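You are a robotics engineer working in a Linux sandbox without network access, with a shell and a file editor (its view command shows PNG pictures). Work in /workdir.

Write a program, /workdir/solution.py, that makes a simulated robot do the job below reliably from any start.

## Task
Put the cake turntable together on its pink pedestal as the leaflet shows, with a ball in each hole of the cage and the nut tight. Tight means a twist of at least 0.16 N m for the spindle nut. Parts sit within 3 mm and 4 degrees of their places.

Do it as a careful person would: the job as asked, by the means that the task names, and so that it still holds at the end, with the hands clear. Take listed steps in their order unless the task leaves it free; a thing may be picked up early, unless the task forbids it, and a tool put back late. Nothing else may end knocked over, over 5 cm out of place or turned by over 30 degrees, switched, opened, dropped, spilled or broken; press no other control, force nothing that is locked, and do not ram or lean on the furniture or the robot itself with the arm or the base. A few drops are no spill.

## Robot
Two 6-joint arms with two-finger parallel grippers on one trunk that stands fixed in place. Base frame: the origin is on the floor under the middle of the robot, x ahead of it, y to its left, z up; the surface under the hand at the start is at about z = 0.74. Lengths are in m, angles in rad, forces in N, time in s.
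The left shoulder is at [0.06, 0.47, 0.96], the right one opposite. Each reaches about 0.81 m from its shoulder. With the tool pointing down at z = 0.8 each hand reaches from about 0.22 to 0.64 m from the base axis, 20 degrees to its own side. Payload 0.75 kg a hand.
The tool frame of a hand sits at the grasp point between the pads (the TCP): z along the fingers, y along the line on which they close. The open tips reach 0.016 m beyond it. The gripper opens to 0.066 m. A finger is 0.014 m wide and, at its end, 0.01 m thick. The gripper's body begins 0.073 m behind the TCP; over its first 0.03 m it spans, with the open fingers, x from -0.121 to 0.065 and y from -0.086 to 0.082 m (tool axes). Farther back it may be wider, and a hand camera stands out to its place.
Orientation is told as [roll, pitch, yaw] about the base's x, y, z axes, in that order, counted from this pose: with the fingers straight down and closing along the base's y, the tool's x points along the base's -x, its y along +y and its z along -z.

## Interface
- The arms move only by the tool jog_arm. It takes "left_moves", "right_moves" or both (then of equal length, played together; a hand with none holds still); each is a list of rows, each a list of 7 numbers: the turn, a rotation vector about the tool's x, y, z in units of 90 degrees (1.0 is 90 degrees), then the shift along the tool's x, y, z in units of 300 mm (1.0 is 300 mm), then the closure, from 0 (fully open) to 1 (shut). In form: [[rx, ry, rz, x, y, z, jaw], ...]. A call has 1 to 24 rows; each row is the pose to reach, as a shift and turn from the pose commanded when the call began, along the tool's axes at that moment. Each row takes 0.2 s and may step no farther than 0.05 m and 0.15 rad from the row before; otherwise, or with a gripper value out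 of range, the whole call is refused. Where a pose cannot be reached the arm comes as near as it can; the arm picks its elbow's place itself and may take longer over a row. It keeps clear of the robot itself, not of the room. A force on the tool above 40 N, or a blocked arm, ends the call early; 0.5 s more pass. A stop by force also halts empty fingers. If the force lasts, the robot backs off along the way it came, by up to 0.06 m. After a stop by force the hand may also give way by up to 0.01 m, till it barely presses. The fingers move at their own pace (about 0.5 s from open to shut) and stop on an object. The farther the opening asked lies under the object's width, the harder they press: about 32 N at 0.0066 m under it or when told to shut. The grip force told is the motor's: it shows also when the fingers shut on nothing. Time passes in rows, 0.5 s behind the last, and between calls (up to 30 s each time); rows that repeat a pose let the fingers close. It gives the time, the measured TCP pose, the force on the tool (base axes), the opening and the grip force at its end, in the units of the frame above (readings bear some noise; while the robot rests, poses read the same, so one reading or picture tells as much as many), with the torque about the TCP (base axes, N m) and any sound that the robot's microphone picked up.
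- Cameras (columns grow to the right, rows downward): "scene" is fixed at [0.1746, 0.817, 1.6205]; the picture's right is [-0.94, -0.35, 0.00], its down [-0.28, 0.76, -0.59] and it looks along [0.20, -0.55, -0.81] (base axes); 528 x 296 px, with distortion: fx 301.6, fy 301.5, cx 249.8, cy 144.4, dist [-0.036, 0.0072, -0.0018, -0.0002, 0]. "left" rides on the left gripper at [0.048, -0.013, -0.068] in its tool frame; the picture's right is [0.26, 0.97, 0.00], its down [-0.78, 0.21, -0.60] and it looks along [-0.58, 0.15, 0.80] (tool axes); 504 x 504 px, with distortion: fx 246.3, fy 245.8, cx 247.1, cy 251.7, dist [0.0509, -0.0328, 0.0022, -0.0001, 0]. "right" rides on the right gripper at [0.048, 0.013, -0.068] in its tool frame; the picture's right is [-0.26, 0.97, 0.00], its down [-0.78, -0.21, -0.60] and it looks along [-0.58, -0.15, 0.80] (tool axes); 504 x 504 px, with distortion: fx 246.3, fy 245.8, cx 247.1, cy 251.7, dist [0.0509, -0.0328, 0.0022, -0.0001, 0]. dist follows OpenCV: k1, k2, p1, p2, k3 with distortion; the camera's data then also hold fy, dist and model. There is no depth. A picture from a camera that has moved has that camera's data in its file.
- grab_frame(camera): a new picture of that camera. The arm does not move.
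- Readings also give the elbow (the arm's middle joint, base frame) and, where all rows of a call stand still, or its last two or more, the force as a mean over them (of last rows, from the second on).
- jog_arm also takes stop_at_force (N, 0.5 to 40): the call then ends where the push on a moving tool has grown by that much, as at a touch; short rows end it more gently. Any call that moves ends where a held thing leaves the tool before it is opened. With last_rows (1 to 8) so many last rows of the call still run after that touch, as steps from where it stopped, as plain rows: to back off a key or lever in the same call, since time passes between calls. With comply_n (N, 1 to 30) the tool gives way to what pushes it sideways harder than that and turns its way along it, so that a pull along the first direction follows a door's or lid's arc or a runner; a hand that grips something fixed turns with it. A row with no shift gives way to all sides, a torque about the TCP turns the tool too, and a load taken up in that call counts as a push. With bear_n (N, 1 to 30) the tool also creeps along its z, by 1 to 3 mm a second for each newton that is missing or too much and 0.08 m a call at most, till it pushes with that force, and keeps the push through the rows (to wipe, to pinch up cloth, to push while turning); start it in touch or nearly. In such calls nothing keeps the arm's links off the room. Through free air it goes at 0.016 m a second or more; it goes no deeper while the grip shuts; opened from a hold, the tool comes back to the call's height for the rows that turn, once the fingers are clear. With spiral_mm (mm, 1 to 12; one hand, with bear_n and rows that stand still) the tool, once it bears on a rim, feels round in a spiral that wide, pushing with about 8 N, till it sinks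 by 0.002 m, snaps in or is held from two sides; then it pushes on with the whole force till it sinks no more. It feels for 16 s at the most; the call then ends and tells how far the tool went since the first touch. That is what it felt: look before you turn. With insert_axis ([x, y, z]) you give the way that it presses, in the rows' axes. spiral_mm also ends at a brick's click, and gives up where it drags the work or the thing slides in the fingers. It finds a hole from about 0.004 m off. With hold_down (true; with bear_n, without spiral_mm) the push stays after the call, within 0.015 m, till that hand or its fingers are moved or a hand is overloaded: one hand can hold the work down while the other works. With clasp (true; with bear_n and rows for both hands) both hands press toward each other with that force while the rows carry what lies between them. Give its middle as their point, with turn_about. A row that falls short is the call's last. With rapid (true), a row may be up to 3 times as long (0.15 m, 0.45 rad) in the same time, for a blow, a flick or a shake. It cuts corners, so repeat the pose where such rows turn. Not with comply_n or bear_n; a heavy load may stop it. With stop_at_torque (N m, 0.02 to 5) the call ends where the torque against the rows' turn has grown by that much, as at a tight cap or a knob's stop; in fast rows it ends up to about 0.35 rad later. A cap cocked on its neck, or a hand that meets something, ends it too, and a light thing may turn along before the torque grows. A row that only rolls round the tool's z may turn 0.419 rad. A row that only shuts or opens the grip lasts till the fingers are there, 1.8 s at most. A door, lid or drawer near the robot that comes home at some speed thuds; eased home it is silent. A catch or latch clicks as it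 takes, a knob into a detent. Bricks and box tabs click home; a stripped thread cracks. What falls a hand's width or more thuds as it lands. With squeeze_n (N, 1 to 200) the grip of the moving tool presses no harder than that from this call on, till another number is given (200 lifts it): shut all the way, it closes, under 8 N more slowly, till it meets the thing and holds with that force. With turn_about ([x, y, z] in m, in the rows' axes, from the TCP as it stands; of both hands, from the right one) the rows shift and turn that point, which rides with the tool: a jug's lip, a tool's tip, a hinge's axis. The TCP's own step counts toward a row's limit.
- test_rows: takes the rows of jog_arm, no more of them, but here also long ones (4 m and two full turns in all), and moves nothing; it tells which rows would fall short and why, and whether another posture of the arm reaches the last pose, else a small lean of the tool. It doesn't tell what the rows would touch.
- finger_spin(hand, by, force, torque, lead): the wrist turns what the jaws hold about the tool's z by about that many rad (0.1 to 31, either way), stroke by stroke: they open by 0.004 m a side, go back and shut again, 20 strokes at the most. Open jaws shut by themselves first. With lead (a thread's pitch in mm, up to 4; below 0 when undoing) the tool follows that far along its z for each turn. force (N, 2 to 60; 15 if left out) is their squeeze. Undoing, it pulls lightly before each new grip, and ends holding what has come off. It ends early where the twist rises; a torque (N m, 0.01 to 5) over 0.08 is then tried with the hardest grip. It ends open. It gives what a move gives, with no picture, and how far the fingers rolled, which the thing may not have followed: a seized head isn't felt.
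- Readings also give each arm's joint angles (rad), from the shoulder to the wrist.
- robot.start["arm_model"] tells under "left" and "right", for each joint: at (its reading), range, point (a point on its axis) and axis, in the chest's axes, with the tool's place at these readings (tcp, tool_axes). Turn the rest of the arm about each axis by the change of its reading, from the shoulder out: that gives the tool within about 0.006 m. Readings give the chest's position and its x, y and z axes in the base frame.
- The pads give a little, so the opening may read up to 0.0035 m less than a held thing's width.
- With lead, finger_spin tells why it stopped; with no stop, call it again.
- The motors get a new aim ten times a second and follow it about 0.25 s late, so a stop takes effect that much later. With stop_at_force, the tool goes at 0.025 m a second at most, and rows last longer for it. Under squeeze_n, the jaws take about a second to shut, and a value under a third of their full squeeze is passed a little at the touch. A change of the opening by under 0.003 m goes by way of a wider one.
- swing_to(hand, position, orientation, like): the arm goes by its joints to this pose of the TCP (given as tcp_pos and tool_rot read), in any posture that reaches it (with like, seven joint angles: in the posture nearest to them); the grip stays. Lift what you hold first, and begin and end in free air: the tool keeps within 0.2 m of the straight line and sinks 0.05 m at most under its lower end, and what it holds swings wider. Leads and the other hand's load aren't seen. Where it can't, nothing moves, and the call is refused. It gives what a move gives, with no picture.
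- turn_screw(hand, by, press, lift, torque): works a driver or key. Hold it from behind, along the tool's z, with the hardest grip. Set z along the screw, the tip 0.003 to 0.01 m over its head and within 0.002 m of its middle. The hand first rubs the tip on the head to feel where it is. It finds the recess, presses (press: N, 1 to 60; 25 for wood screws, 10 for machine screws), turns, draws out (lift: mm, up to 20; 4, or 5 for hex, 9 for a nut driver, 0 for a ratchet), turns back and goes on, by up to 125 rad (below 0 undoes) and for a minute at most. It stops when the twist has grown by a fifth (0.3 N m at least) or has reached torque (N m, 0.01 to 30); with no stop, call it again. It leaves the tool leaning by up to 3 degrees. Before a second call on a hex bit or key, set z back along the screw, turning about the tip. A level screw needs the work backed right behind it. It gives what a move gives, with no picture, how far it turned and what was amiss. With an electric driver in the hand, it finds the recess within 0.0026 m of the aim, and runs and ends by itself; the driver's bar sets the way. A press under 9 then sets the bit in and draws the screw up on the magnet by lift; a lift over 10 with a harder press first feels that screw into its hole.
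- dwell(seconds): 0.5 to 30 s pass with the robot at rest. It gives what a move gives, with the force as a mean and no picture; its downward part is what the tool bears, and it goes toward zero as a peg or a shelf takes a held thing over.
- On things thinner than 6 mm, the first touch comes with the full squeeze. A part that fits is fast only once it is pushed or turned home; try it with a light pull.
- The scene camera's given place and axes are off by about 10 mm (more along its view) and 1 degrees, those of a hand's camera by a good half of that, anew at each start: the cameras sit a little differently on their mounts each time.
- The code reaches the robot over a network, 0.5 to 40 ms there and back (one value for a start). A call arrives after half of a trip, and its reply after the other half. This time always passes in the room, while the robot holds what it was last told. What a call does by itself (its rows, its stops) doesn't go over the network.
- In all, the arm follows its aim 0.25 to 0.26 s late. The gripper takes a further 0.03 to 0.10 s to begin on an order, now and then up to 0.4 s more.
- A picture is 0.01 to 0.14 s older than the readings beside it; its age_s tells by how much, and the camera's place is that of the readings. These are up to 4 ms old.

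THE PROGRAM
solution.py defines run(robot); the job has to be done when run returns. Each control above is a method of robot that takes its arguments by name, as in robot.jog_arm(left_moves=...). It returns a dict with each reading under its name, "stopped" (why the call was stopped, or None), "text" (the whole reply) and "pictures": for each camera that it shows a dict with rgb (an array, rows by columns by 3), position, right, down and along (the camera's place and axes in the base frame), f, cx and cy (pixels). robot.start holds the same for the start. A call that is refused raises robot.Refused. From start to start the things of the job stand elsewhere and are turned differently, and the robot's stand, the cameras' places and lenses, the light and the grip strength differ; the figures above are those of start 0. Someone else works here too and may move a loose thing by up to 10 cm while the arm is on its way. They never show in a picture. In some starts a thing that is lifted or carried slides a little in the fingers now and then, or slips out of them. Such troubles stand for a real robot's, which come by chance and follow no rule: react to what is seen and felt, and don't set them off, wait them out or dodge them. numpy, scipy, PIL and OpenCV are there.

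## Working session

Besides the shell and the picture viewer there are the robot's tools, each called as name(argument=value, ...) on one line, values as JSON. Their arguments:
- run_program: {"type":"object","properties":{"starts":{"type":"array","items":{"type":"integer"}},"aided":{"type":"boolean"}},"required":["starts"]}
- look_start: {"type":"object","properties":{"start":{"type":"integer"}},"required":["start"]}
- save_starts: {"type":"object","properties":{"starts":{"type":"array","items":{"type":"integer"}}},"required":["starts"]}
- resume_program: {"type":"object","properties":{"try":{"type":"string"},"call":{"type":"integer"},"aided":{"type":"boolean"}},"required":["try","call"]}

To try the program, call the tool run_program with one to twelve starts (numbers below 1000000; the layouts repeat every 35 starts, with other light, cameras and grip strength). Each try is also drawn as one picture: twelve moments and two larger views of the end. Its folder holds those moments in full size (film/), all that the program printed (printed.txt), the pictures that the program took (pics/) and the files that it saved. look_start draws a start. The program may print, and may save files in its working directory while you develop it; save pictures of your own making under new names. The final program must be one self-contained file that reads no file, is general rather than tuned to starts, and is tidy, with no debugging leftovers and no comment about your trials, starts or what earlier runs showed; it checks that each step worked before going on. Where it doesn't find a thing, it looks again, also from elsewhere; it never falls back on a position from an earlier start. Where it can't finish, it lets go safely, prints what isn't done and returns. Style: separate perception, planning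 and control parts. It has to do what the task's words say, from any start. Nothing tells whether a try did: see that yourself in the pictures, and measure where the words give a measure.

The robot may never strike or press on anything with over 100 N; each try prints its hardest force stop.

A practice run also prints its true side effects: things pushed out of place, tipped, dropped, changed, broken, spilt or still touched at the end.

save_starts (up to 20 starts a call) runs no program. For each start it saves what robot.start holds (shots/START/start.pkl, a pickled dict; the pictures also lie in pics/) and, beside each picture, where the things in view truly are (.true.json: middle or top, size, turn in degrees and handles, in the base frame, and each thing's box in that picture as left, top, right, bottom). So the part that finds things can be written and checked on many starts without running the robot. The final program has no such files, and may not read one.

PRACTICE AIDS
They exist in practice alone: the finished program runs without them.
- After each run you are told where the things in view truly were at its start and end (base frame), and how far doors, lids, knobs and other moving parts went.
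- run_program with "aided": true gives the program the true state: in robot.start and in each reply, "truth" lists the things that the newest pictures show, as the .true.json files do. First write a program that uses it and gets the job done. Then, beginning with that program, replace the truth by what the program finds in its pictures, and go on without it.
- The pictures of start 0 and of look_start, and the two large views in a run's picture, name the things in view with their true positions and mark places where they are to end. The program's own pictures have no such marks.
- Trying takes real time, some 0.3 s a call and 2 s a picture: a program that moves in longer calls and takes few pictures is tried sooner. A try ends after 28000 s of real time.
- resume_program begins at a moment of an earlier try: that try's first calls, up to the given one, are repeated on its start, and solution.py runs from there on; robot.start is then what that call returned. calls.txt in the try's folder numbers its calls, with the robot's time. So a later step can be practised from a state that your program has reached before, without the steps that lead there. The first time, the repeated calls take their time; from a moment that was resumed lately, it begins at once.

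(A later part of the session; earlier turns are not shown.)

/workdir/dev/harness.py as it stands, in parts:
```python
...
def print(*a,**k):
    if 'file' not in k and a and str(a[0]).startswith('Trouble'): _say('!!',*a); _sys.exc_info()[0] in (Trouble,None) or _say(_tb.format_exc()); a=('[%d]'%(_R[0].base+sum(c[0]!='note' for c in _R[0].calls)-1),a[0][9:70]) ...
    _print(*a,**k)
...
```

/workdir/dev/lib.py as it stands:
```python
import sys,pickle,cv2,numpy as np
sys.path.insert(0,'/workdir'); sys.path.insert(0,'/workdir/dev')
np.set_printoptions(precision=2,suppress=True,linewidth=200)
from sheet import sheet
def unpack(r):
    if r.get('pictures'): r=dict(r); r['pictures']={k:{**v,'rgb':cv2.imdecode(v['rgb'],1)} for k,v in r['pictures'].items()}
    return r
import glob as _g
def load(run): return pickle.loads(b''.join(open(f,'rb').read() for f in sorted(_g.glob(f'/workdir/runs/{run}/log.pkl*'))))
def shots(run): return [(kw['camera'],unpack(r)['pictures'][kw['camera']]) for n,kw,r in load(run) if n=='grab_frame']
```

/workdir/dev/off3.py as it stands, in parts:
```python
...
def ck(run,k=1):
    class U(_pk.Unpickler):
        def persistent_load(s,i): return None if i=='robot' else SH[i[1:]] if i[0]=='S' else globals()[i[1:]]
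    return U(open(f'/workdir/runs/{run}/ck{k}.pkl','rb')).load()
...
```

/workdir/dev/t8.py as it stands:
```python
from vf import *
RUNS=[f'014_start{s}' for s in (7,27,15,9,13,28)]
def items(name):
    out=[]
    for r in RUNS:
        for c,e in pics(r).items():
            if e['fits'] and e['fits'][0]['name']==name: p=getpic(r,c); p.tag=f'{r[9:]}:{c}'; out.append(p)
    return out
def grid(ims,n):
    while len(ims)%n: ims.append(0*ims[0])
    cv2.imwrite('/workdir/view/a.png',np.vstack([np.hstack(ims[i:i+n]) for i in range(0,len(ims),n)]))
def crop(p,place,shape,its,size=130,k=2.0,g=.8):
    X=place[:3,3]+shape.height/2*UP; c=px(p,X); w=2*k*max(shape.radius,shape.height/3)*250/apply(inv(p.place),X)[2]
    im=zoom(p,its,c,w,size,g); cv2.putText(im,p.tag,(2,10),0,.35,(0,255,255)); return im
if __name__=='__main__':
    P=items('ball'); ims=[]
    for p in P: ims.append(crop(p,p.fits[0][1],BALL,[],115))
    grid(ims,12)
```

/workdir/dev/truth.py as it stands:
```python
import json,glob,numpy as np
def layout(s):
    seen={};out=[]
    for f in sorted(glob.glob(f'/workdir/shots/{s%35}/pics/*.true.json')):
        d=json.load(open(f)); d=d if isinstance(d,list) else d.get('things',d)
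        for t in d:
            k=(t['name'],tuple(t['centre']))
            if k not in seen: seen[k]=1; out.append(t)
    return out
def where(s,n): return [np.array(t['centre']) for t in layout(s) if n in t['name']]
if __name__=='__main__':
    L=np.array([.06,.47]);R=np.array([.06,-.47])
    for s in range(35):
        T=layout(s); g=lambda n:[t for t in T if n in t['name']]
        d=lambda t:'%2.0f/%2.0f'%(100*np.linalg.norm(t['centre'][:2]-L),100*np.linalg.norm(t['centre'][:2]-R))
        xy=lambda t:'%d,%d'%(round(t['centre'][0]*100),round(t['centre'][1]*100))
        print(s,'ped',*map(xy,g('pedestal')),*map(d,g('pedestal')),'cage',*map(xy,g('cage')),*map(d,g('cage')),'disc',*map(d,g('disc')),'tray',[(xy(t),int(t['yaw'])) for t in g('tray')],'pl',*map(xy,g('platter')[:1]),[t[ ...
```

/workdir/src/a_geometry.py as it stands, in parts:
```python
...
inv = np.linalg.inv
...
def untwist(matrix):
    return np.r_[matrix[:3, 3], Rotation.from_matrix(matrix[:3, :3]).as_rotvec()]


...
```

```bash
cd /workdir; cat src/c_planning.py
```

```text
# ======================================================================================================
# Planning
# ======================================================================================================

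@dataclass
class Grip:
    """How a part is taken from above: which point of its axis goes to which point between the fingers."""
    height: float
    between: tuple
    ground: float  # the face under the fingertips
    width: float
    opening: float


GRIPS = {
    PEDESTAL: Grip(0.068, (0.003, 0, FINGER_TIP), RACE, 0.010, 0.036),
    BUSH: Grip(0.022, (0.003, 0, FINGER_TIP), 0.0, 0.018, 0.040),
    CAGE: Grip(0.0095, (0.003, 0, FINGER_TIP), CAGE_PLATE, 0.0295, 0.048),
    BALL: Grip(0.0095, (0.0005, 0, 0.0085), 0.0, 0.019, 0.034),
    DISC: Grip(0.008, (0.003, 0, FINGER_TIP), 0.0053, 0.040, 0.058),
    NUT: Grip(0.003, (0, 0, FINGER_TIP), 0.0, 0.028, 0.044),
}
LEANS = (0.0, 0.08, 0.16, 0.24, 0.32, 0.4, 0.48, 0.56, 0.64, 0.72, 0.8)
SLIDES = (0.0, -0.0035, 0.0035)  # a ball beside a tray's rim is taken off the middle of the pads
PACES = {BALL: 0.012, PLATTER: 0.02}  # these are carried more slowly than the rest
OPEN = 0.066
STROKE = 2.7  # the wrist's roll to either side
TIGHT, FIRM = 0.33, 0.2  # N m; the nut must stand the first twist once, or the second one over four steps
SIDEWAYS = np.array([[0.0, 0, 1], [1, 0, 0], [0, 1, 0]])  # a level tool that points along x and closes up and down


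@functools.lru_cache(64)
def finger_points(width):
    return np.array([[x, side * (width / 2 + y), FINGER_TIP - back]
                     for side in (1, -1) for back in (0, 0.01, 0.022, 0.036, 0.052, 0.07)
                     for x in np.linspace(min(-0.008, FINGER_BACK - 0.35 * back), FINGER_FRONT + 0.21 * back, 3)
                     for y in (0.095 * back, max(0.01, 0.003 + 0.42 * back))])


def body_points():
    rail = itertools.product((-0.035, 0, 0.035), np.linspace(-0.086, 0.086, 9), (-0.073, -0.103))
    cameras = itertools.product((-0.121, -0.09, -0.06, 0.05, 0.065), (-0.035, -0.012, 0.012, 0.035), (-0.066, -0.1, -0.13))
    wrist = [radius * way + back * UP for way in compass(8) for radius, back in ((0.045, -0.14), (0.045, -0.2), (0.022, -0.24))]
    return np.array([*rail, *cameras, *wrist])


BODY = body_points()


def surface_points(shape):
    return np.array([radius * way + height * UP for radius, bottom, top in shape.bodies
                     for height in (bottom, top) for way in compass(8 + int(radius * 300))])


def clearance(points, things):
    """The least distance from the points to any of the things."""
    middle = points.mean(0)
    reach = norm(points - middle, axis=1).max() + 0.28
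    return min([thing.distance(points).min() for thing in things if norm(thing.spot - middle) < reach], default=1.0)


def from_stand(points):
    return (np.c_[points[:, 0], abs(points[:, 1:])] - STAND).max(1).min()


def headroom(points, things):
    """How far the points are from the things, the table and the robot's stand."""
    return min(clearance(points, things), points[:, 2].min() - TABLE, from_stand(points))


def grasp_pose(shape, spot, rotation):
    """The tool's pose for taking a part that stands at the spot."""
    grip = GRIPS[shape]
    tool = pose(spot + grip.height * UP - rotation @ grip.between, rotation)
    lowest = apply(tool, finger_points(grip.opening))[:, 2].min()
    return shifted(tool, max(0, spot[2] + grip.ground + 0.0015 - lowest) * UP)


def stance_cost(chain, tool, grip, things, limit=np.inf):
    """How poor a pose is for fine work with a straight way up from it; infinite if unusable or over the limit."""
    if not chain.reaches(tool):
        return np.inf
    joints = chain.joints_for(tool)
    strain = 2 * max(0, 0.55 - joints[4]) + 4 * max(0, 0.9 - joints[2]) + 0.03 * joints[5] ** 2 + 0.1 * joints[3] ** 2
    if strain > limit or not chain.reaches(shifted(tool, 0.016 * UP)):
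        return np.inf
    housing = headroom(apply(tool, BODY), things)
    fingers = clearance(apply(tool, np.r_[finger_points(grip.opening), finger_points(grip.width)]), things)
    if fingers < -0.004 or housing < 0.002:
        return np.inf
    crowding = max(0, 1 - fingers / 0.008) ** 2 + max(0, 1 - housing / 0.025) ** 2
    crowding += 3 * norm(tool[:2, 2]) * (fingers < 0)  # only upright fingers can grip while they rest on a rim
    return crowding + strain + (not chain.reaches(shifted(tool, 0.05 * UP)))


def lean_cost(lean):
    return 2.5 * lean ** 2 + 0.3 * lean


def best_grasp(chain, shape, spot, things, leans=LEANS, slides=(0.0,)):
    """The cost and pose of the best way to close the fingers round a part at the spot."""
    best = (np.inf, None)
    for lean, slide, turn in itertools.product(leans, slides, np.arange(-10, 11) * np.pi / 12):
        cost = lean_cost(lean) + 30 * abs(slide)
        if cost < best[0]:
            rotation = attitude(chain.heading_to(spot) + turn, lean)
            tool = grasp_pose(shape, spot + slide * rotation[:, 0] * [1, 1, 0], rotation)
            cost += stance_cost(chain, tool, GRIPS[shape], things, best[0] - cost)
            best = (cost, tool) if cost < best[0] else best
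    return best


def best_placing(chain, held, spot, grip, things):
    """The cost and tool pose for standing a round part upright on a spot; held is its pose in the hand."""
    tools = [pose(spot, rot_z(turn)) @ inv(held) for turn in np.arange(36) * np.pi / 18]
    return min(((stance_cost(chain, tool, grip, things), tool) for tool in tools), key=lambda option: option[0])


def best_righting(chain, thing, spot, things):
    """The cost and grasp for a bush on its side: leaned along it, so that the opposite lean stands it up."""
    options, grip = [(np.inf, None)], GRIPS[BUSH]
    for place in (thing.place, BUSH.turned_over(thing.place)):
        heading = np.arctan2(-place[1, 2], -place[0, 2])
        for lean, roll in itertools.product(np.arange(0.35, 0.86, 0.07), (0, np.pi)):
            rotation = attitude(heading, lean, roll)
            tool = pose(apply(place, 0.028 * UP) - rotation @ [0, 0, 0.004], rotation)
            lowest = apply(tool, finger_points(grip.opening))[:, 2].min()
            tool = shifted(tool, (place[2, 3] - BUSH.radius + 0.001 - lowest) * UP)
            cost = stance_cost(chain, tool, grip, things)
            if np.isfinite(cost):
                blind = 2 * (roll > 0 and spot[2] > TABLE + TRAY_RIM)  # the camera would end beneath the hand
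                cost += best_placing(chain, inv(tool) @ place, spot, grip, things)[0] + blind - lean
                options.append((cost, tool))
    return min(options, key=lambda option: option[0])


def best_transfer(chain, thing, spot, things, leans=LEANS):
    """The cost and the grasp with which one arm can take a part and stand it on the spot."""
    others = [other for other in things if other is not thing]
    if thing.lying:
        return best_righting(chain, thing, spot, others)
    if thing.shape is BALL or (thing.shape is NUT and spot[2] > TABLE + RACE):  # these need not arrive quite upright
        slides = SLIDES if thing.shape is BALL else (0.0,)
        cost, tool = best_grasp(chain, thing.shape, thing.spot, others, leans, slides)
        return cost + best_grasp(chain, thing.shape, spot, others)[0], tool
    best = (np.inf, None)
    for lean in leans:
        if lean_cost(lean) > best[0]:
            break
        cost, tool = best_grasp(chain, thing.shape, thing.spot, others, [lean])
        if tool is not None:
            cost += best_placing(chain, inv(tool) @ pose(thing.spot), spot, GRIPS[thing.shape], others)[0]
            best = min(best, (cost, tool), key=lambda option: option[0])
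    return best


def free_spots(shape, things):
    """Level spots among the things, and how much room a part would have on each; it may overhang a tray's rim."""
    spots = np.stack(np.meshgrid(np.arange(0.25, 0.6, 0.01), np.arange(-0.25, 0.8, 0.01), TABLE), -1).reshape(-1, 3)
    ground = [apply(thing.place, [*(TRAY_HALF * corner), 0]) for thing in things if thing.shape is TRAY
              for corner in itertools.product((1, -1), repeat=2)] + [thing.spot for thing in things]
    hull, foot = cv2.convexHull(np.float32(ground)[:, :2].copy()), shape.bodies[0][0]
    rooms = [[cv2.pointPolygonTest(hull, (float(x), float(y)), True) - foot for x, y, _ in spots]]
    rooms += [thing.distance(spots + 0.008 * UP, True) - (foot if thing.shape is TRAY else shape.radius)
              for thing in things]
    spots[:, 2] = [floor_at(spot, things) for spot in spots]
    return spots, np.min(rooms, 0)


def relay_spots(thing, giver, taker, things):
    """Spots where one arm can set a part down for the other, best first."""
    spots, room = free_spots(thing.shape, [other for other in things if other is not thing])
    strain = [np.maximum(norm((spots - chain.shoulder)[:, :2], axis=1) - 0.55, 0) for chain in (giver, taker)]
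    costs = strain[0] + 2 * strain[1] + 2 * np.maximum(0.03 - room, 0) + 0.02 * norm(spots - thing.spot, axis=1)
    costs += (0.1 if thing.shape is BALL else 0.02) * (spots[:, 2] == TABLE)
    return [spots[index] for index in np.argsort(costs) if room[index] > 0.005][:40:8]


def nearer_spot(chain, spot, things):
    """Where the pedestal should stand if the arm cannot stand upright over it with a bent elbow; else None."""
    def distance(other):
        return norm((other - chain.shoulder)[:2])

    options = [other for way in (0.02, 0.035) for other in spot + way * compass(24)
               if min(thing.distance(other + 0.004 * UP, True) for thing in things) > PEDESTAL.radius + 0.006]
    best = min(options, key=distance, default=spot)
    return best if distance(spot) > max(0.575, distance(best) + 0.01) else None


def nut_attitude(chain, spot, roll):
    """A tool that points down over the spot, as straight as the reach allows, its last joint near the given angle."""
    options = [attitude(chain.heading_to(spot), lean, chain.sign * roll) for lean in np.arange(0, 0.09, 0.01)]
    return next((option for option in options if chain.reaches(grasp_pose(NUT, spot + 0.022 * UP, option))), options[-1])


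def rim_grasp(spot, bearing, dip, depth):
    """The open hand round the platter's rim, the lower finger just under the skirt and in by the depth."""
    rotation = rot_z(bearing) @ rot_y(dip) @ SIDEWAYS
    skirt = spot + rot_z(bearing) @ [RIM[0], 0, SKIRT]
    return pose(skirt - rotation @ [0.003, 0.003 - OPEN / 2, FINGER_TIP - depth], rotation)


def hanging(depth):
    """The pinched platter's pose in the hand: it droops about its skirt till it rests on the lower fingertip."""
    rotation = SIDEWAYS.T @ rot_y(np.arctan2(0.0085, depth))
    return pose([0.003, 0.001, FINGER_TIP - depth - 0.002] - rotation @ RIM, rotation)


def platter_hold(held, peg, engaged, bearing, things):
    """The tool's pose with the socket this far over a peg's top, as level as the gripper's body allows."""
    for tilt in np.arange(0, 0.45, 0.015):
        rotation = rot_z(bearing) @ rot_y(tilt)
        tool = pose(peg - engaged * (rotation[:, 2] if engaged > 0 else UP), rotation) @ inv(held)
        if headroom(apply(tool, BODY), things) > 0.006:
            return tool
    return None


def platter_lift(held, spot, bearing, things):
    """Poses that draw the platter off its post, or up from the tray, with the post's top on the socket's axis."""
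    post = SOCKET_DEPTH if spot[2] > TABLE + 0.015 else 0.0
    first = max(0, TABLE + 0.026 - spot[2])
    return [platter_hold(held, spot + post * UP, post - first - rise, bearing, things) for rise in (0, 0.012, 0.024, 0.045)]


def platter_release(held, hub, bearing):
    """The poses in which the hand lets the seated platter go, and in which it is out from under the skirt."""
    pinch, level = apply(held, RIM), rot_z(bearing) @ rot_y(-0.03) @ SIDEWAYS
    tool = pose(hub + (PLATTER_SEAT - HUB_TOP) * UP + rot_z(bearing) @ RIM - level @ pinch, level)
    return [tool, shifted(tool, rot_z(bearing) @ [pinch[2] - FINGER_TIP - 0.016, 0, 0])]


def sideways_cost(chain, tools, things):
    """How poor a run of sideways poses is; infinite if one of them cannot be used."""
    if any(tool is None or not chain.reaches(tool) for tool in tools):
        return np.inf
    bodies, joints = [apply(tool, BODY) for tool in tools], np.array([chain.joints_for(tool) for tool in tools])
    guard = min(from_stand(apply(chain.forward(angles), BODY)) for angles in joints)  # the robot goes by its readings
    if min(guard, *(headroom(body, things) for body in bodies)) < 0.004:
        return np.inf
    strain = np.maximum(0.5 - np.minimum(joints - chain.LOW, chain.HIGH - joints), 0).max(0).sum()
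    raised = [thing for thing in things if thing.shape is not TRAY]
    return strain + max(0, 1 - min(guard, *(clearance(body, raised) for body in bodies)) / 0.04) ** 2


def best_platter_placing(chain, held, hub, side, things):
    """The cost and bearing for lowering the platter on the hub, the hand coming from the given side."""
    options = []
    for bearing in chain.heading_to(hub) + side * np.arange(0.3, 2.0, 0.1):
        tools = [platter_hold(held, hub, engaged, bearing, things) for engaged in (-0.04, HUB_TOP - PLATTER_SEAT)]
        if tools[1] is not None:
            tilt = np.arccos(min(1, (tools[1] @ held)[2, 2]))
            options.append((sideways_cost(chain, tools + platter_release(held, hub, bearing), things) + 3 * tilt, bearing))
    return min(options, default=(np.inf, 0.0))


def rim_way(spot, bearing, dip, depth, things):
    """The hand's way to the platter's rim, and with the platter on into free air."""
    tool = rim_grasp(spot, bearing, dip, depth)
    return [tool @ pose([0, 0, -depth - 0.02]), tool, *platter_lift(hanging(depth), spot, bearing, things)]


def best_rim_way(chain, spot, side, dip, depth, things):
    """The cost and bearing of the best way to the rim of a platter on the spot, from the given side."""
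    options = [(np.inf, 0.0)]
    for bearing in chain.heading_to(spot) + side * np.arange(0.5, 1.9, 0.15):
        tool = rim_grasp(spot, bearing, dip, depth)
        ends = [tool, tool @ pose([0, 0, -depth - 0.02])]
        fingers = min(clearance(apply(end, finger_points(OPEN)), things) for end in ends)
        if fingers > 0.002 and np.isfinite(sideways_cost(chain, ends, things)):
            outlying = max(0, apply(tool, -0.2 * UP)[1] - spot[1] - 0.15)
            way = rim_way(spot, bearing, dip, depth, things)
            options.append((sideways_cost(chain, way, things) + 3 * outlying, bearing))
    return min(options)


def best_rim_grasp(chain, spot, hub, gap, things):
    """The side, bearing, dip and depth of the best pinch on the platter, given the gap under its skirt.

    The deeper the pinch, the less the platter droops."""
    options = []
    for side in (1, -1):
        later, _ = best_platter_placing(chain, hanging(0.025), hub, side, things)
        for dip in np.arange(0.25, 0.62, 0.05):
            depth = min(0.042, (gap - 0.002 - 0.013 * np.cos(dip)) / np.sin(dip))
            cost, bearing = best_rim_way(chain, spot, side, dip, depth, things)
            options.append((later + cost + dip - 30 * depth, side, bearing, dip, depth))
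    cost, *grasp = min(options)
    if not np.isfinite(cost):
        raise Trouble("there is no room to take the platter by its rim")
    return grasp


def parking(chain, origin, side, dip, depth, things):
    """A free spot for the pinched platter, well away from its origin, and the hand's way there."""
    spots, room = free_spots(PLATTER, things)
    costs = 30 * np.maximum(0.02 - room, 0) + 10 * abs(norm(spots - origin, axis=1) - 0.23)
    options = [(*best_rim_way(chain, spots[index], side, dip, depth, things), index)
               for index in [index for index in np.argsort(costs) if room[index] > 0.006][:150:5]]
    cost, bearing, index = min(options, key=lambda option: option[0] + costs[option[2]], default=(np.inf, 0, 0))
    if not np.isfinite(cost):
        raise Trouble("there is no room to set the platter aside")
    return spots[index], rim_way(spots[index], bearing, dip, depth, things)


def within_reach(chain, tool):
    """The pose itself, or the nearest one toward the shoulder that the arm reaches."""
    inward = unit((chain.shoulder - tool[:3, 3]) * [1, 1, 0])
    options = (shifted(tool, way * inward) for way in np.arange(0, 0.2, 0.005))
    return next((option for option in options if chain.reaches(option)), tool)


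def route(chain, start, end, points, things):
    """Poses that lead up, across and down to the end, as low as keeps the points clear of everything."""
    best = (-np.inf, [end])
    for inward, rise in itertools.product((0.0, 0.08, -0.06), (0.0, 0.025, 0.05, 0.08, 0.12)):
        level = max(start[2, 3], end[2, 3]) + rise
        corners = [within_reach(chain, shifted(tool, [-inward, 0, level - tool[2, 3]])) for tool in (start, end)]
        if not all(chain.reaches(corner) or np.allclose(corner, start) for corner in corners):
            continue
        first, last = map(chain.joints_for, corners)
        count = 3 + int(norm(end[:3, 3] - start[:3, 3]) / 0.015 + abs(last - first).max() / 0.12)
        swept = [apply(chain.true_pose(chain.between(first, last, share)), points) for share in np.linspace(0, 1, count)]
        room = min(headroom(cloud, things) for cloud in swept)
        way = [corner for corner, tool in zip(corners, (start, end)) if norm(corner - tool) > 0.003] + [end]
        if room > 0.016:
            return way
        best = max(best, (room, way), key=lambda option: option[0])
    if best[0] < 0:
        raise Trouble("there is no clear way for the hand")
    return best[1]


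def viewpoint(chain, target, turn=0.0, lean=0.0, distance=0.17):
    """A pose in which the tool points at the target from a distance, leaned more if the reach asks it."""
    for more in np.arange(0, 0.7, 0.07):
        rotation = rot_z(chain.heading_to(target)) @ rot_y(-more) @ attitude(turn, lean)
        tool = pose(target - distance * rotation[:, 2], rotation)
        if chain.reaches(tool):
            return tool
    return None
```

```bash
cd /workdir; export OMP_NUM_THREADS=1 OPENBLAS_NUM_THREADS=1; ls runs/031_start176/film | head -20; python3 - <<'E'
import sys; sys.path.insert(0,'dev')
from off2 import *
L=[c for c in load('031_start176') if c[0]!='note']
for n in (307,309,310,317,318,319,320,321,329,332):
    r=L[n][2]; print(n,np.round(r['left_joint angles'],3),r['left_tcp_pos'],r['left_wrist_force'],r['left_ft_torque'],r['left_elbow'],r['stopped'] and r['stopped'][:40])
print(L[310][2]['text'][:1500])
E
SZ=500 NC=3 python3 dev/vf.py 031_start176:306 031_start176:308 031_start177:52
```

```text
00_0s.png
01_34s.png
02_64s.png
03_125s.png
04_160s.png
05_202s.png
06_277s.png
07_349s.png
08_438s.png
09_546s.png
10_679s.png
11_817s.png
307 [0.09 0.14 0.   2.5  0.02 0.51 0.51] [0.3025, 0.4457, 0.7858] [2.6, 0.2, 4.5] [0.1, 0.38, -0.12] [0.161, 0.4615, 1.2482] None
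309 [0.09 0.21 0.   2.5  0.02 0.45 0.51] [0.303, 0.4453, 0.7693] [0.3, 0.0, 5.5] [0.1, 0.37, -0.07] [0.1801, 0.4575, 1.2413] None
310 [0.09 0.21 0.   2.5  0.02 0.43 0.5 ] [0.3038, 0.4454, 0.7679] [0.7, 0.7, 6.3] [-0.29, -0.13, 0.06] [0.1822, 0.4558, 1.2419] stopped in row 6 (left hand): the force 
317 [0.1  0.21 0.   2.49 0.02 0.45 0.76] [0.3053, 0.4445, 0.7693] [2.3, -1.0, 5.1] [0.12, 0.35, -0.09] [0.1812, 0.4598, 1.2424] None
318 [0.1  0.22 0.   2.5  0.02 0.42 0.76] [0.3061, 0.4444, 0.7674] [-7.1, 1.3, 34.5] [-0.67, 0.13, -0.16] [0.1827, 0.4605, 1.2398] None
319 [0.09 0.18 0.   2.49 0.02 0.48 0.78] [0.3062, 0.4449, 0.7775] [-0.2, -0.1, -8.4] [-0.05, -0.1, 0.09] [0.1723, 0.4613, 1.2432] None
320 [0.09 0.22 0.   2.49 0.02 0.44 0.77] [0.3079, 0.4449, 0.7679] [-1.8, -0.7, 18.4] [-0.28, 0.2, -0.1] [0.1818, 0.4588, 1.2401] None
321 [0.09 0.22 0.   2.49 0.02 0.42 0.77] [0.3084, 0.4451, 0.7677] [-0.1, 0.6, 7.1] [-0.32, -0.11, 0.06] [0.1818, 0.4588, 1.2401] stopped in row 5 (left hand): the force 
329 [ 0.1   0.22  0.    2.49  0.03  0.43 -0.03] [0.3067, 0.4437, 0.7675] [-5.0, 1.2, 35.4] [-0.65, 0.62, -0.2] [0.184, 0.4594, 1.2404] None
332 [ 0.1   0.22  0.    2.49  0.03  0.43 -0.03] [0.3073, 0.4432, 0.7681] [-1.3, -0.5, 6.6] [-0.36, -0.11, 0.04] [0.1839, 0.4594, 1.2393] stopped in row 5 (left hand): the force 
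time: 632.6
left_tcp_pos: [0.3038, 0.4454, 0.7679]
left_tool_rot: [-0.005, 0.01, 0.429]
left_wrist_force: [0.7, 0.7, 6.3]
left_ft_torque: [-0.29, -0.13, 0.06]
left_width: 0.0458
left_grasp_force: 0.0
left_joint angles: [0.093, 0.213, 0.0, 2.501, 0.024, 0.435, 0.499]
left_elbow: [0.1822, 0.4558, 1.2419]
right_tcp_pos: [0.3141, -0.5055, 0.9694]
right_tool_rot: [-0.045, 0.028, -0.042]
right_wrist_force: [-1.2, 0.2, -1.6]
right_ft_torque: [0.01, -0.01, -0.05]
right_width: 0.0578
right_grasp_force: 0.1
right_joint angles: [-0.103, -0.271, 0.0, 2.168, -0.049, 1.271, -0.049]
right_elbow: [0.0358, -0.4683, 1.2662]
left joints allow a turn about the tool's z of: [3.491, -2.443]
chest position: [-0.0001, -0.0001, 0.9599]
chest axes: [[1.0, 0.0, 0.0002], [0.0, 1.0, 0.0001], [-0.0002, -0.0001, 1.0]]
stops so far: 1, the hardest at 40 N
stopped in row 6 (left hand): the force on the tool passed its limit at 40 N (the readings are from after the stop); the commanded pose is now the measured oneTraceback (most recent call last):
  File "/workdir/dev/vf.py", line 29, in <module>
    a=a.split(':'); p=getpic(a[0],int(a[1])); w=float(a[2]) if len(a)>2 else 504; g=float(a[3]) if len(a)>3 else .8
                      ~~~~~~^^^^^^^^^^^^^^^^
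  File "/workdir/dev/vf.py", line 20, in getpic
    O=pics(run); e=O[call]; h=e['hand']; s=-1 if h=='left' else 1
                   ~^^^^^^
KeyError: 52
```

View /workdir/view/a.png

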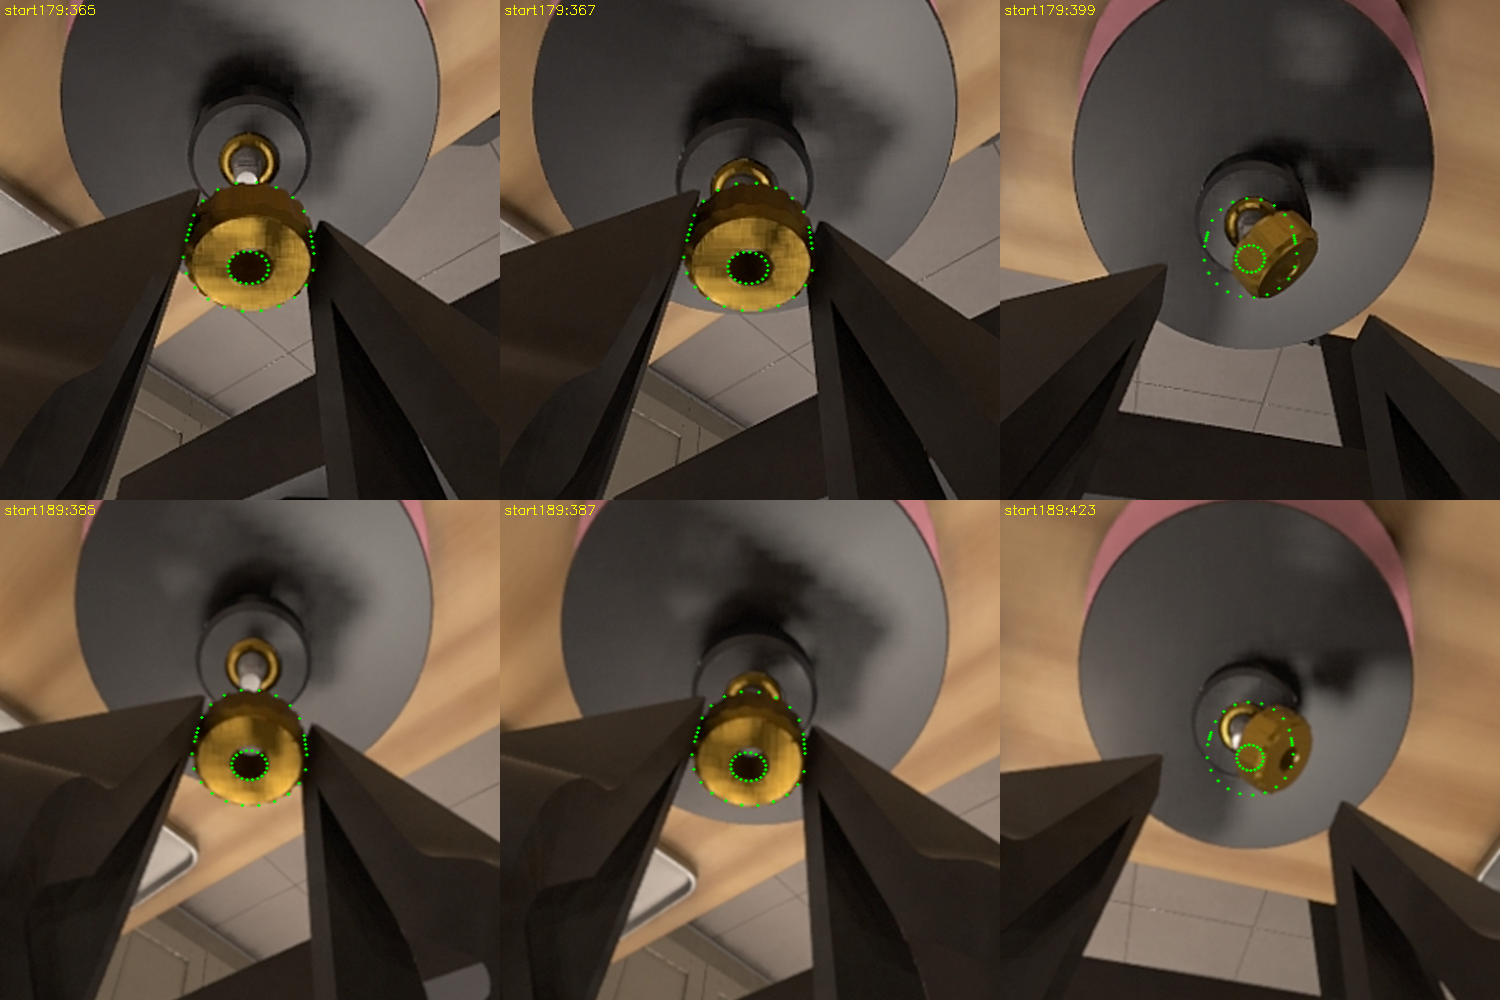

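```bash
cd /workdir; export OMP_NUM_THREADS=1 OPENBLAS_NUM_THREADS=1; sed -n '1,/\[*68 !!/p' runs/031_start177/dev.txt | cut -c1-170 | head -50; SZ=500 NC=3 python3 dev/vf.py 031_start176:306 031_start176:308 031_start176:316
```

```text
0 STEP 0 finding the parts
43 cpu 44.198
43 platter [420.5, 712.2, 745.6]
43 pedestal [461.9, 330.3, 740.1]
43 disc [537.9, 54.9, 744.1]
43 cage [377.4, 56.2, 744.6]
43 leaflet [650.2, 298.8, 740.0]
43 tray [457.6, -0.3, 739.8]
43 tray [457.3, 615.9, 740.0]
43 bush [286.4, 378.0, 740.0]
43 nut [318.5, 198.1, 740.0]
43 post [502.3, 615.6, 744.0]
43 ball [258.3, 60.3, 740.0]
43 ball [486.9, 181.3, 740.0]
43 ball [298.6, -180.7, 740.0]
43 ball [423.4, 198.2, 740.0]
43 ball [417.4, -180.5, 740.0]
43 ball [454.9, -198.4, 740.0]
43 STEP 1 bringing the pedestal within reach
43 cpu 0.022
43 STEP 2 the bush
45   l move [289.1, 376.9, 841.2] lean 0.00 miss [0.1, -1.0, -0.3] w 40.0 
46   fit bush [282.3, 380.4, 740.1] moved [-0.7, 0.1, 0.1] tilt [-1.6, -3.5] 0.8 40
47   l move [285.1, 379.3, 811.3] lean 0.00 miss [0.1, -0.2, -1.2] w 40.0 
48   fit bush [282.8, 380.3, 740.0] moved [-0.4, 0.2, -0.0] tilt [-0.9, -4.4] 0.9 45
49   l move [285.6, 379.2, 788.6] lean 0.00 miss [-0.4, -0.3, 0.2] w 40.0 
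50   l move [285.6, 379.2, 777.2] lean 0.00 miss [-0.3, 0.1, -0.3] w 40.0 
51   l jaw 0 w 0.1 20.2 
52   l jaw 0.04 w 40.1 0.1 
52 !! Trouble: the bush is not where it was.
53   l move [285.6, 379.2, 817.2] lean 0.00 miss [-1.1, 0.2, 0.3] w 40.1 
54   l move [283.1, 410.7, 947.3] lean 0.18 miss [0.5, 0.2, 1.9] w 40.1 
56   l move [282.8, 380.3, 950.0] lean 0.00 miss [-1.0, 1.0, -1.8] w 40.1 
58   r move [320.0, -500.0, 970.0] lean 0.00 miss [-0.7, -0.1, 1.7] w 66.2 
59   l move [262.0, 358.1, 947.3] lean 0.18 miss [0.4, 0.1, 2.6] w 40.1 
61   l move [286.7, 378.3, 841.2] lean 0.00 miss [0.2, -0.1, -0.6] w 40.1 
62   fit bush [282.0, 380.3, 740.1] moved [-0.5, 0.0, 0.1] tilt [-2.6, -3.2] 0.86 43
63   l move [284.8, 379.2, 811.3] lean 0.00 miss [-0.1, 0.3, -1.2] w 40.1 
64   fit bush [282.6, 380.3, 740.2] moved [-0.4, 0.1, 0.1] tilt [-0.3, -4.1] 0.9 45
65   l move [285.4, 379.1, 788.7] lean 0.00 miss [0.0, -0.2, 0.0] w 40.1 
66   l move [285.4, 379.1, 777.4] lean 0.00 miss [-0.0, -0.2, 0.3] w 40.1 
67   l jaw 0 w 0.1 20.6 
68   l jaw 0.04 w 39.9 0.2 
68 !! Trouble: the bush is not where it was.
```

View /workdir/view/a.png

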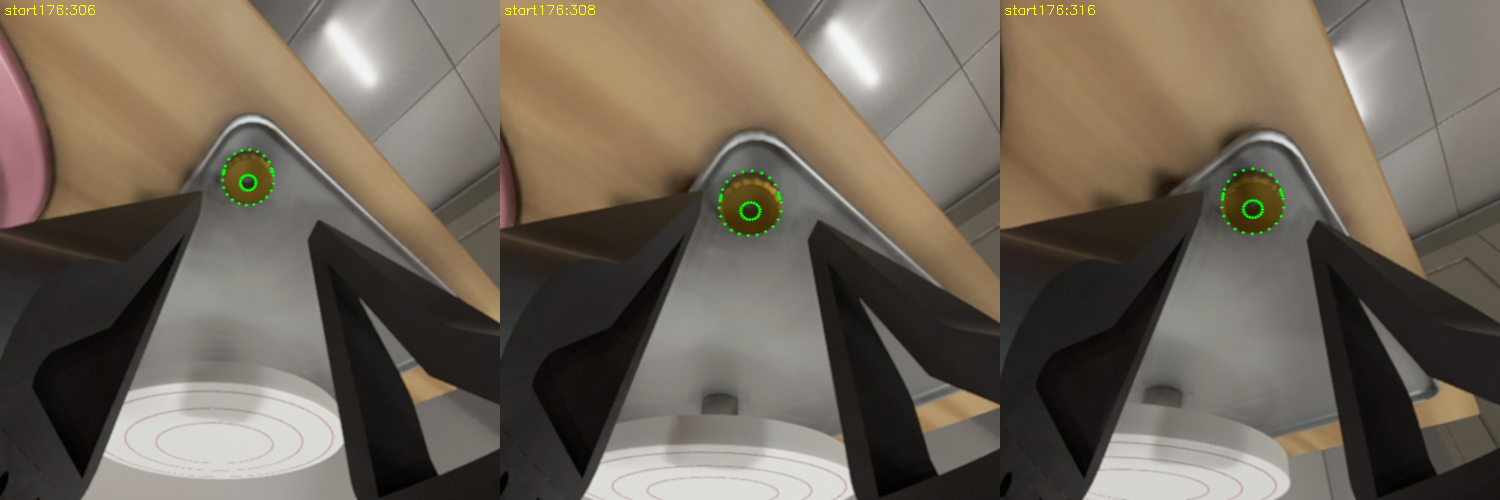

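```bash
cd /workdir; export OMP_NUM_THREADS=1 OPENBLAS_NUM_THREADS=1; SZ=500 NC=3 python3 dev/vf.py 031_start177:46 031_start177:48 031_start177:48:200; cat dev/off3.py; python3 - <<'E'
import sys; sys.path.insert(0,'dev')
from off3 import *
for r in ('031_start177','031_start176','031_start179','031_start189','031_start171'):
    j=ck(r,2)
    for a in j.hands.arms: print(r,a.hand,np.round(untwist(inv(a.camera.told)@a.camera.mount)*1e3,1) if hasattr(a.camera,'told') else '',np.round(a.camera.mount[:3,3]*1e3,1),np.round(a.camera.by_fingers[:3,3]*1e3,1),np.round(a.chain.errors*1e3,0))
E
```

```text
from t8 import *
import pickle as _pk
exec(''.join(open(f).read() for f in sorted(glob.glob('/workdir/src/[de]_*.py'))))
def ck(run,k=1):
    class U(_pk.Unpickler):
        def persistent_load(s,i): return None if i=='robot' else SH[i[1:]] if i[0]=='S' else globals()[i[1:]]
    return U(open(f'/workdir/runs/{run}/ck{k}.pkl','rb')).load()
def frame(job,s,things=None):
    pl={t.shape.name:t.spot for t in things or job.room.things if t.shape in (PEDESTAL,CAGE,DISC)}
    A=np.array([where(s,n)[0][:2] for n in pl]); B=np.array([v[:2] for v in pl.values()]); a,b=A-A.mean(0),B-B.mean(0)
    th=np.arctan2((a[:,0]*b[:,1]-a[:,1]*b[:,0]).sum(),(a*b).sum()); R=rot_z(th); return pose(np.r_[B.mean(0),0]-R@np.r_[A.mean(0),0],R)
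SURV=[(f'014_start{s}',s) for s in (7,27,15,9,13,28)]+[(f'012_start{s}',s) for s in (0,2,5,31)]
031_start177 left [ -0.4  19.9  -8.  -14.2  10.8   6.9] [ 36.9 -10.  -85.1] [ 41.3 -14.  -87.6] [-11.  -2.  12.  49.  -8. -83.  -1.   1. -14.   6.  -1. -23.]
031_start177 right [ 3.7  2.3  0.2 -0.5  1.9 13.4] [ 46.2  15.8 -69.5] [ 45.6  15.7 -69.4] [ 13.   1.   5. -71.  -4.  42.  -0.   0.   1.  -6.   2.  -1.]
031_start176 left [-4.3 -0.1  0.3  3.4 -0.6  1.2] [ 46.1 -16.7 -67.4] [ 46.2 -16.5 -67.3] [ -1.   7.  -2. -22. -11.  16.  -1.  -1.   0.  -3.  -0.   2.]
031_start176 right [-1.8 -1.3  9.8  2.5  6.5 -1.4] [ 44.7   9.9 -59.6] [ 43.8   9.7 -59.5] [-12.  -3.   5.  44. -25. -62.   2.   1.   1.   3.  -0.   2.]
031_start179 left [ -1.3  -4.2   3.  -12.3   6.1  -4.3] [ 48.3 -14.7 -62.5] [ 48.1 -14.4 -62.6] [ 12.  -1.  10. -51.   3.  54.  -1.   0.   0.  -4.  -0.  -0.]
031_start179 right [  1.7   0.6  13.1   0.3   6.9 -10.8] [ 39.6  13.5 -58.5] [ 39.2  12.5 -58.3] [ -4.  -0.  -6.  18.  53. -95.   0.  -1.   1.   4.   0.  -1.]
031_start189 left [ 3.6  4.2 -8.4  4.7  3.8 -3.3] [ 49.4  -9.5 -77. ] [ 49.7  -9.6 -77.1] [  3.   9.  -5. -35.  17.  32.  -3.  -1.  -0.  -1.  -1.   1.]
031_start189 right [ 5.5 -1.2 -1.6  0.9  2.4  1.3] [ 48.7  18.8 -69.2] [ 48.5  18.5 -69.1] [  1.  -1.  -2.  -2.   4. -16.  -0.  -0.   1.   1.   1.   1.]
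031_start171 left [  0.4   0.6   6.2   3.6  -0.4 -13.7] [ 43.6 -10.8 -63.3] [ 43.3 -11.  -63.2] [ -6.   5.   0.  -9.  38. -79.  -1.  -0.   0.   1.   0.   1.]
031_start171 right [-7.1  3.1  9.8 -6.1  4.8 -8.4] [ 42.9   3.1 -62. ] [ 42.1   3.1 -61.9] [ -1.  -0.   2.  10.  -2. -10.  -0.   0.  -0.  -1.  -0.   1.]
```

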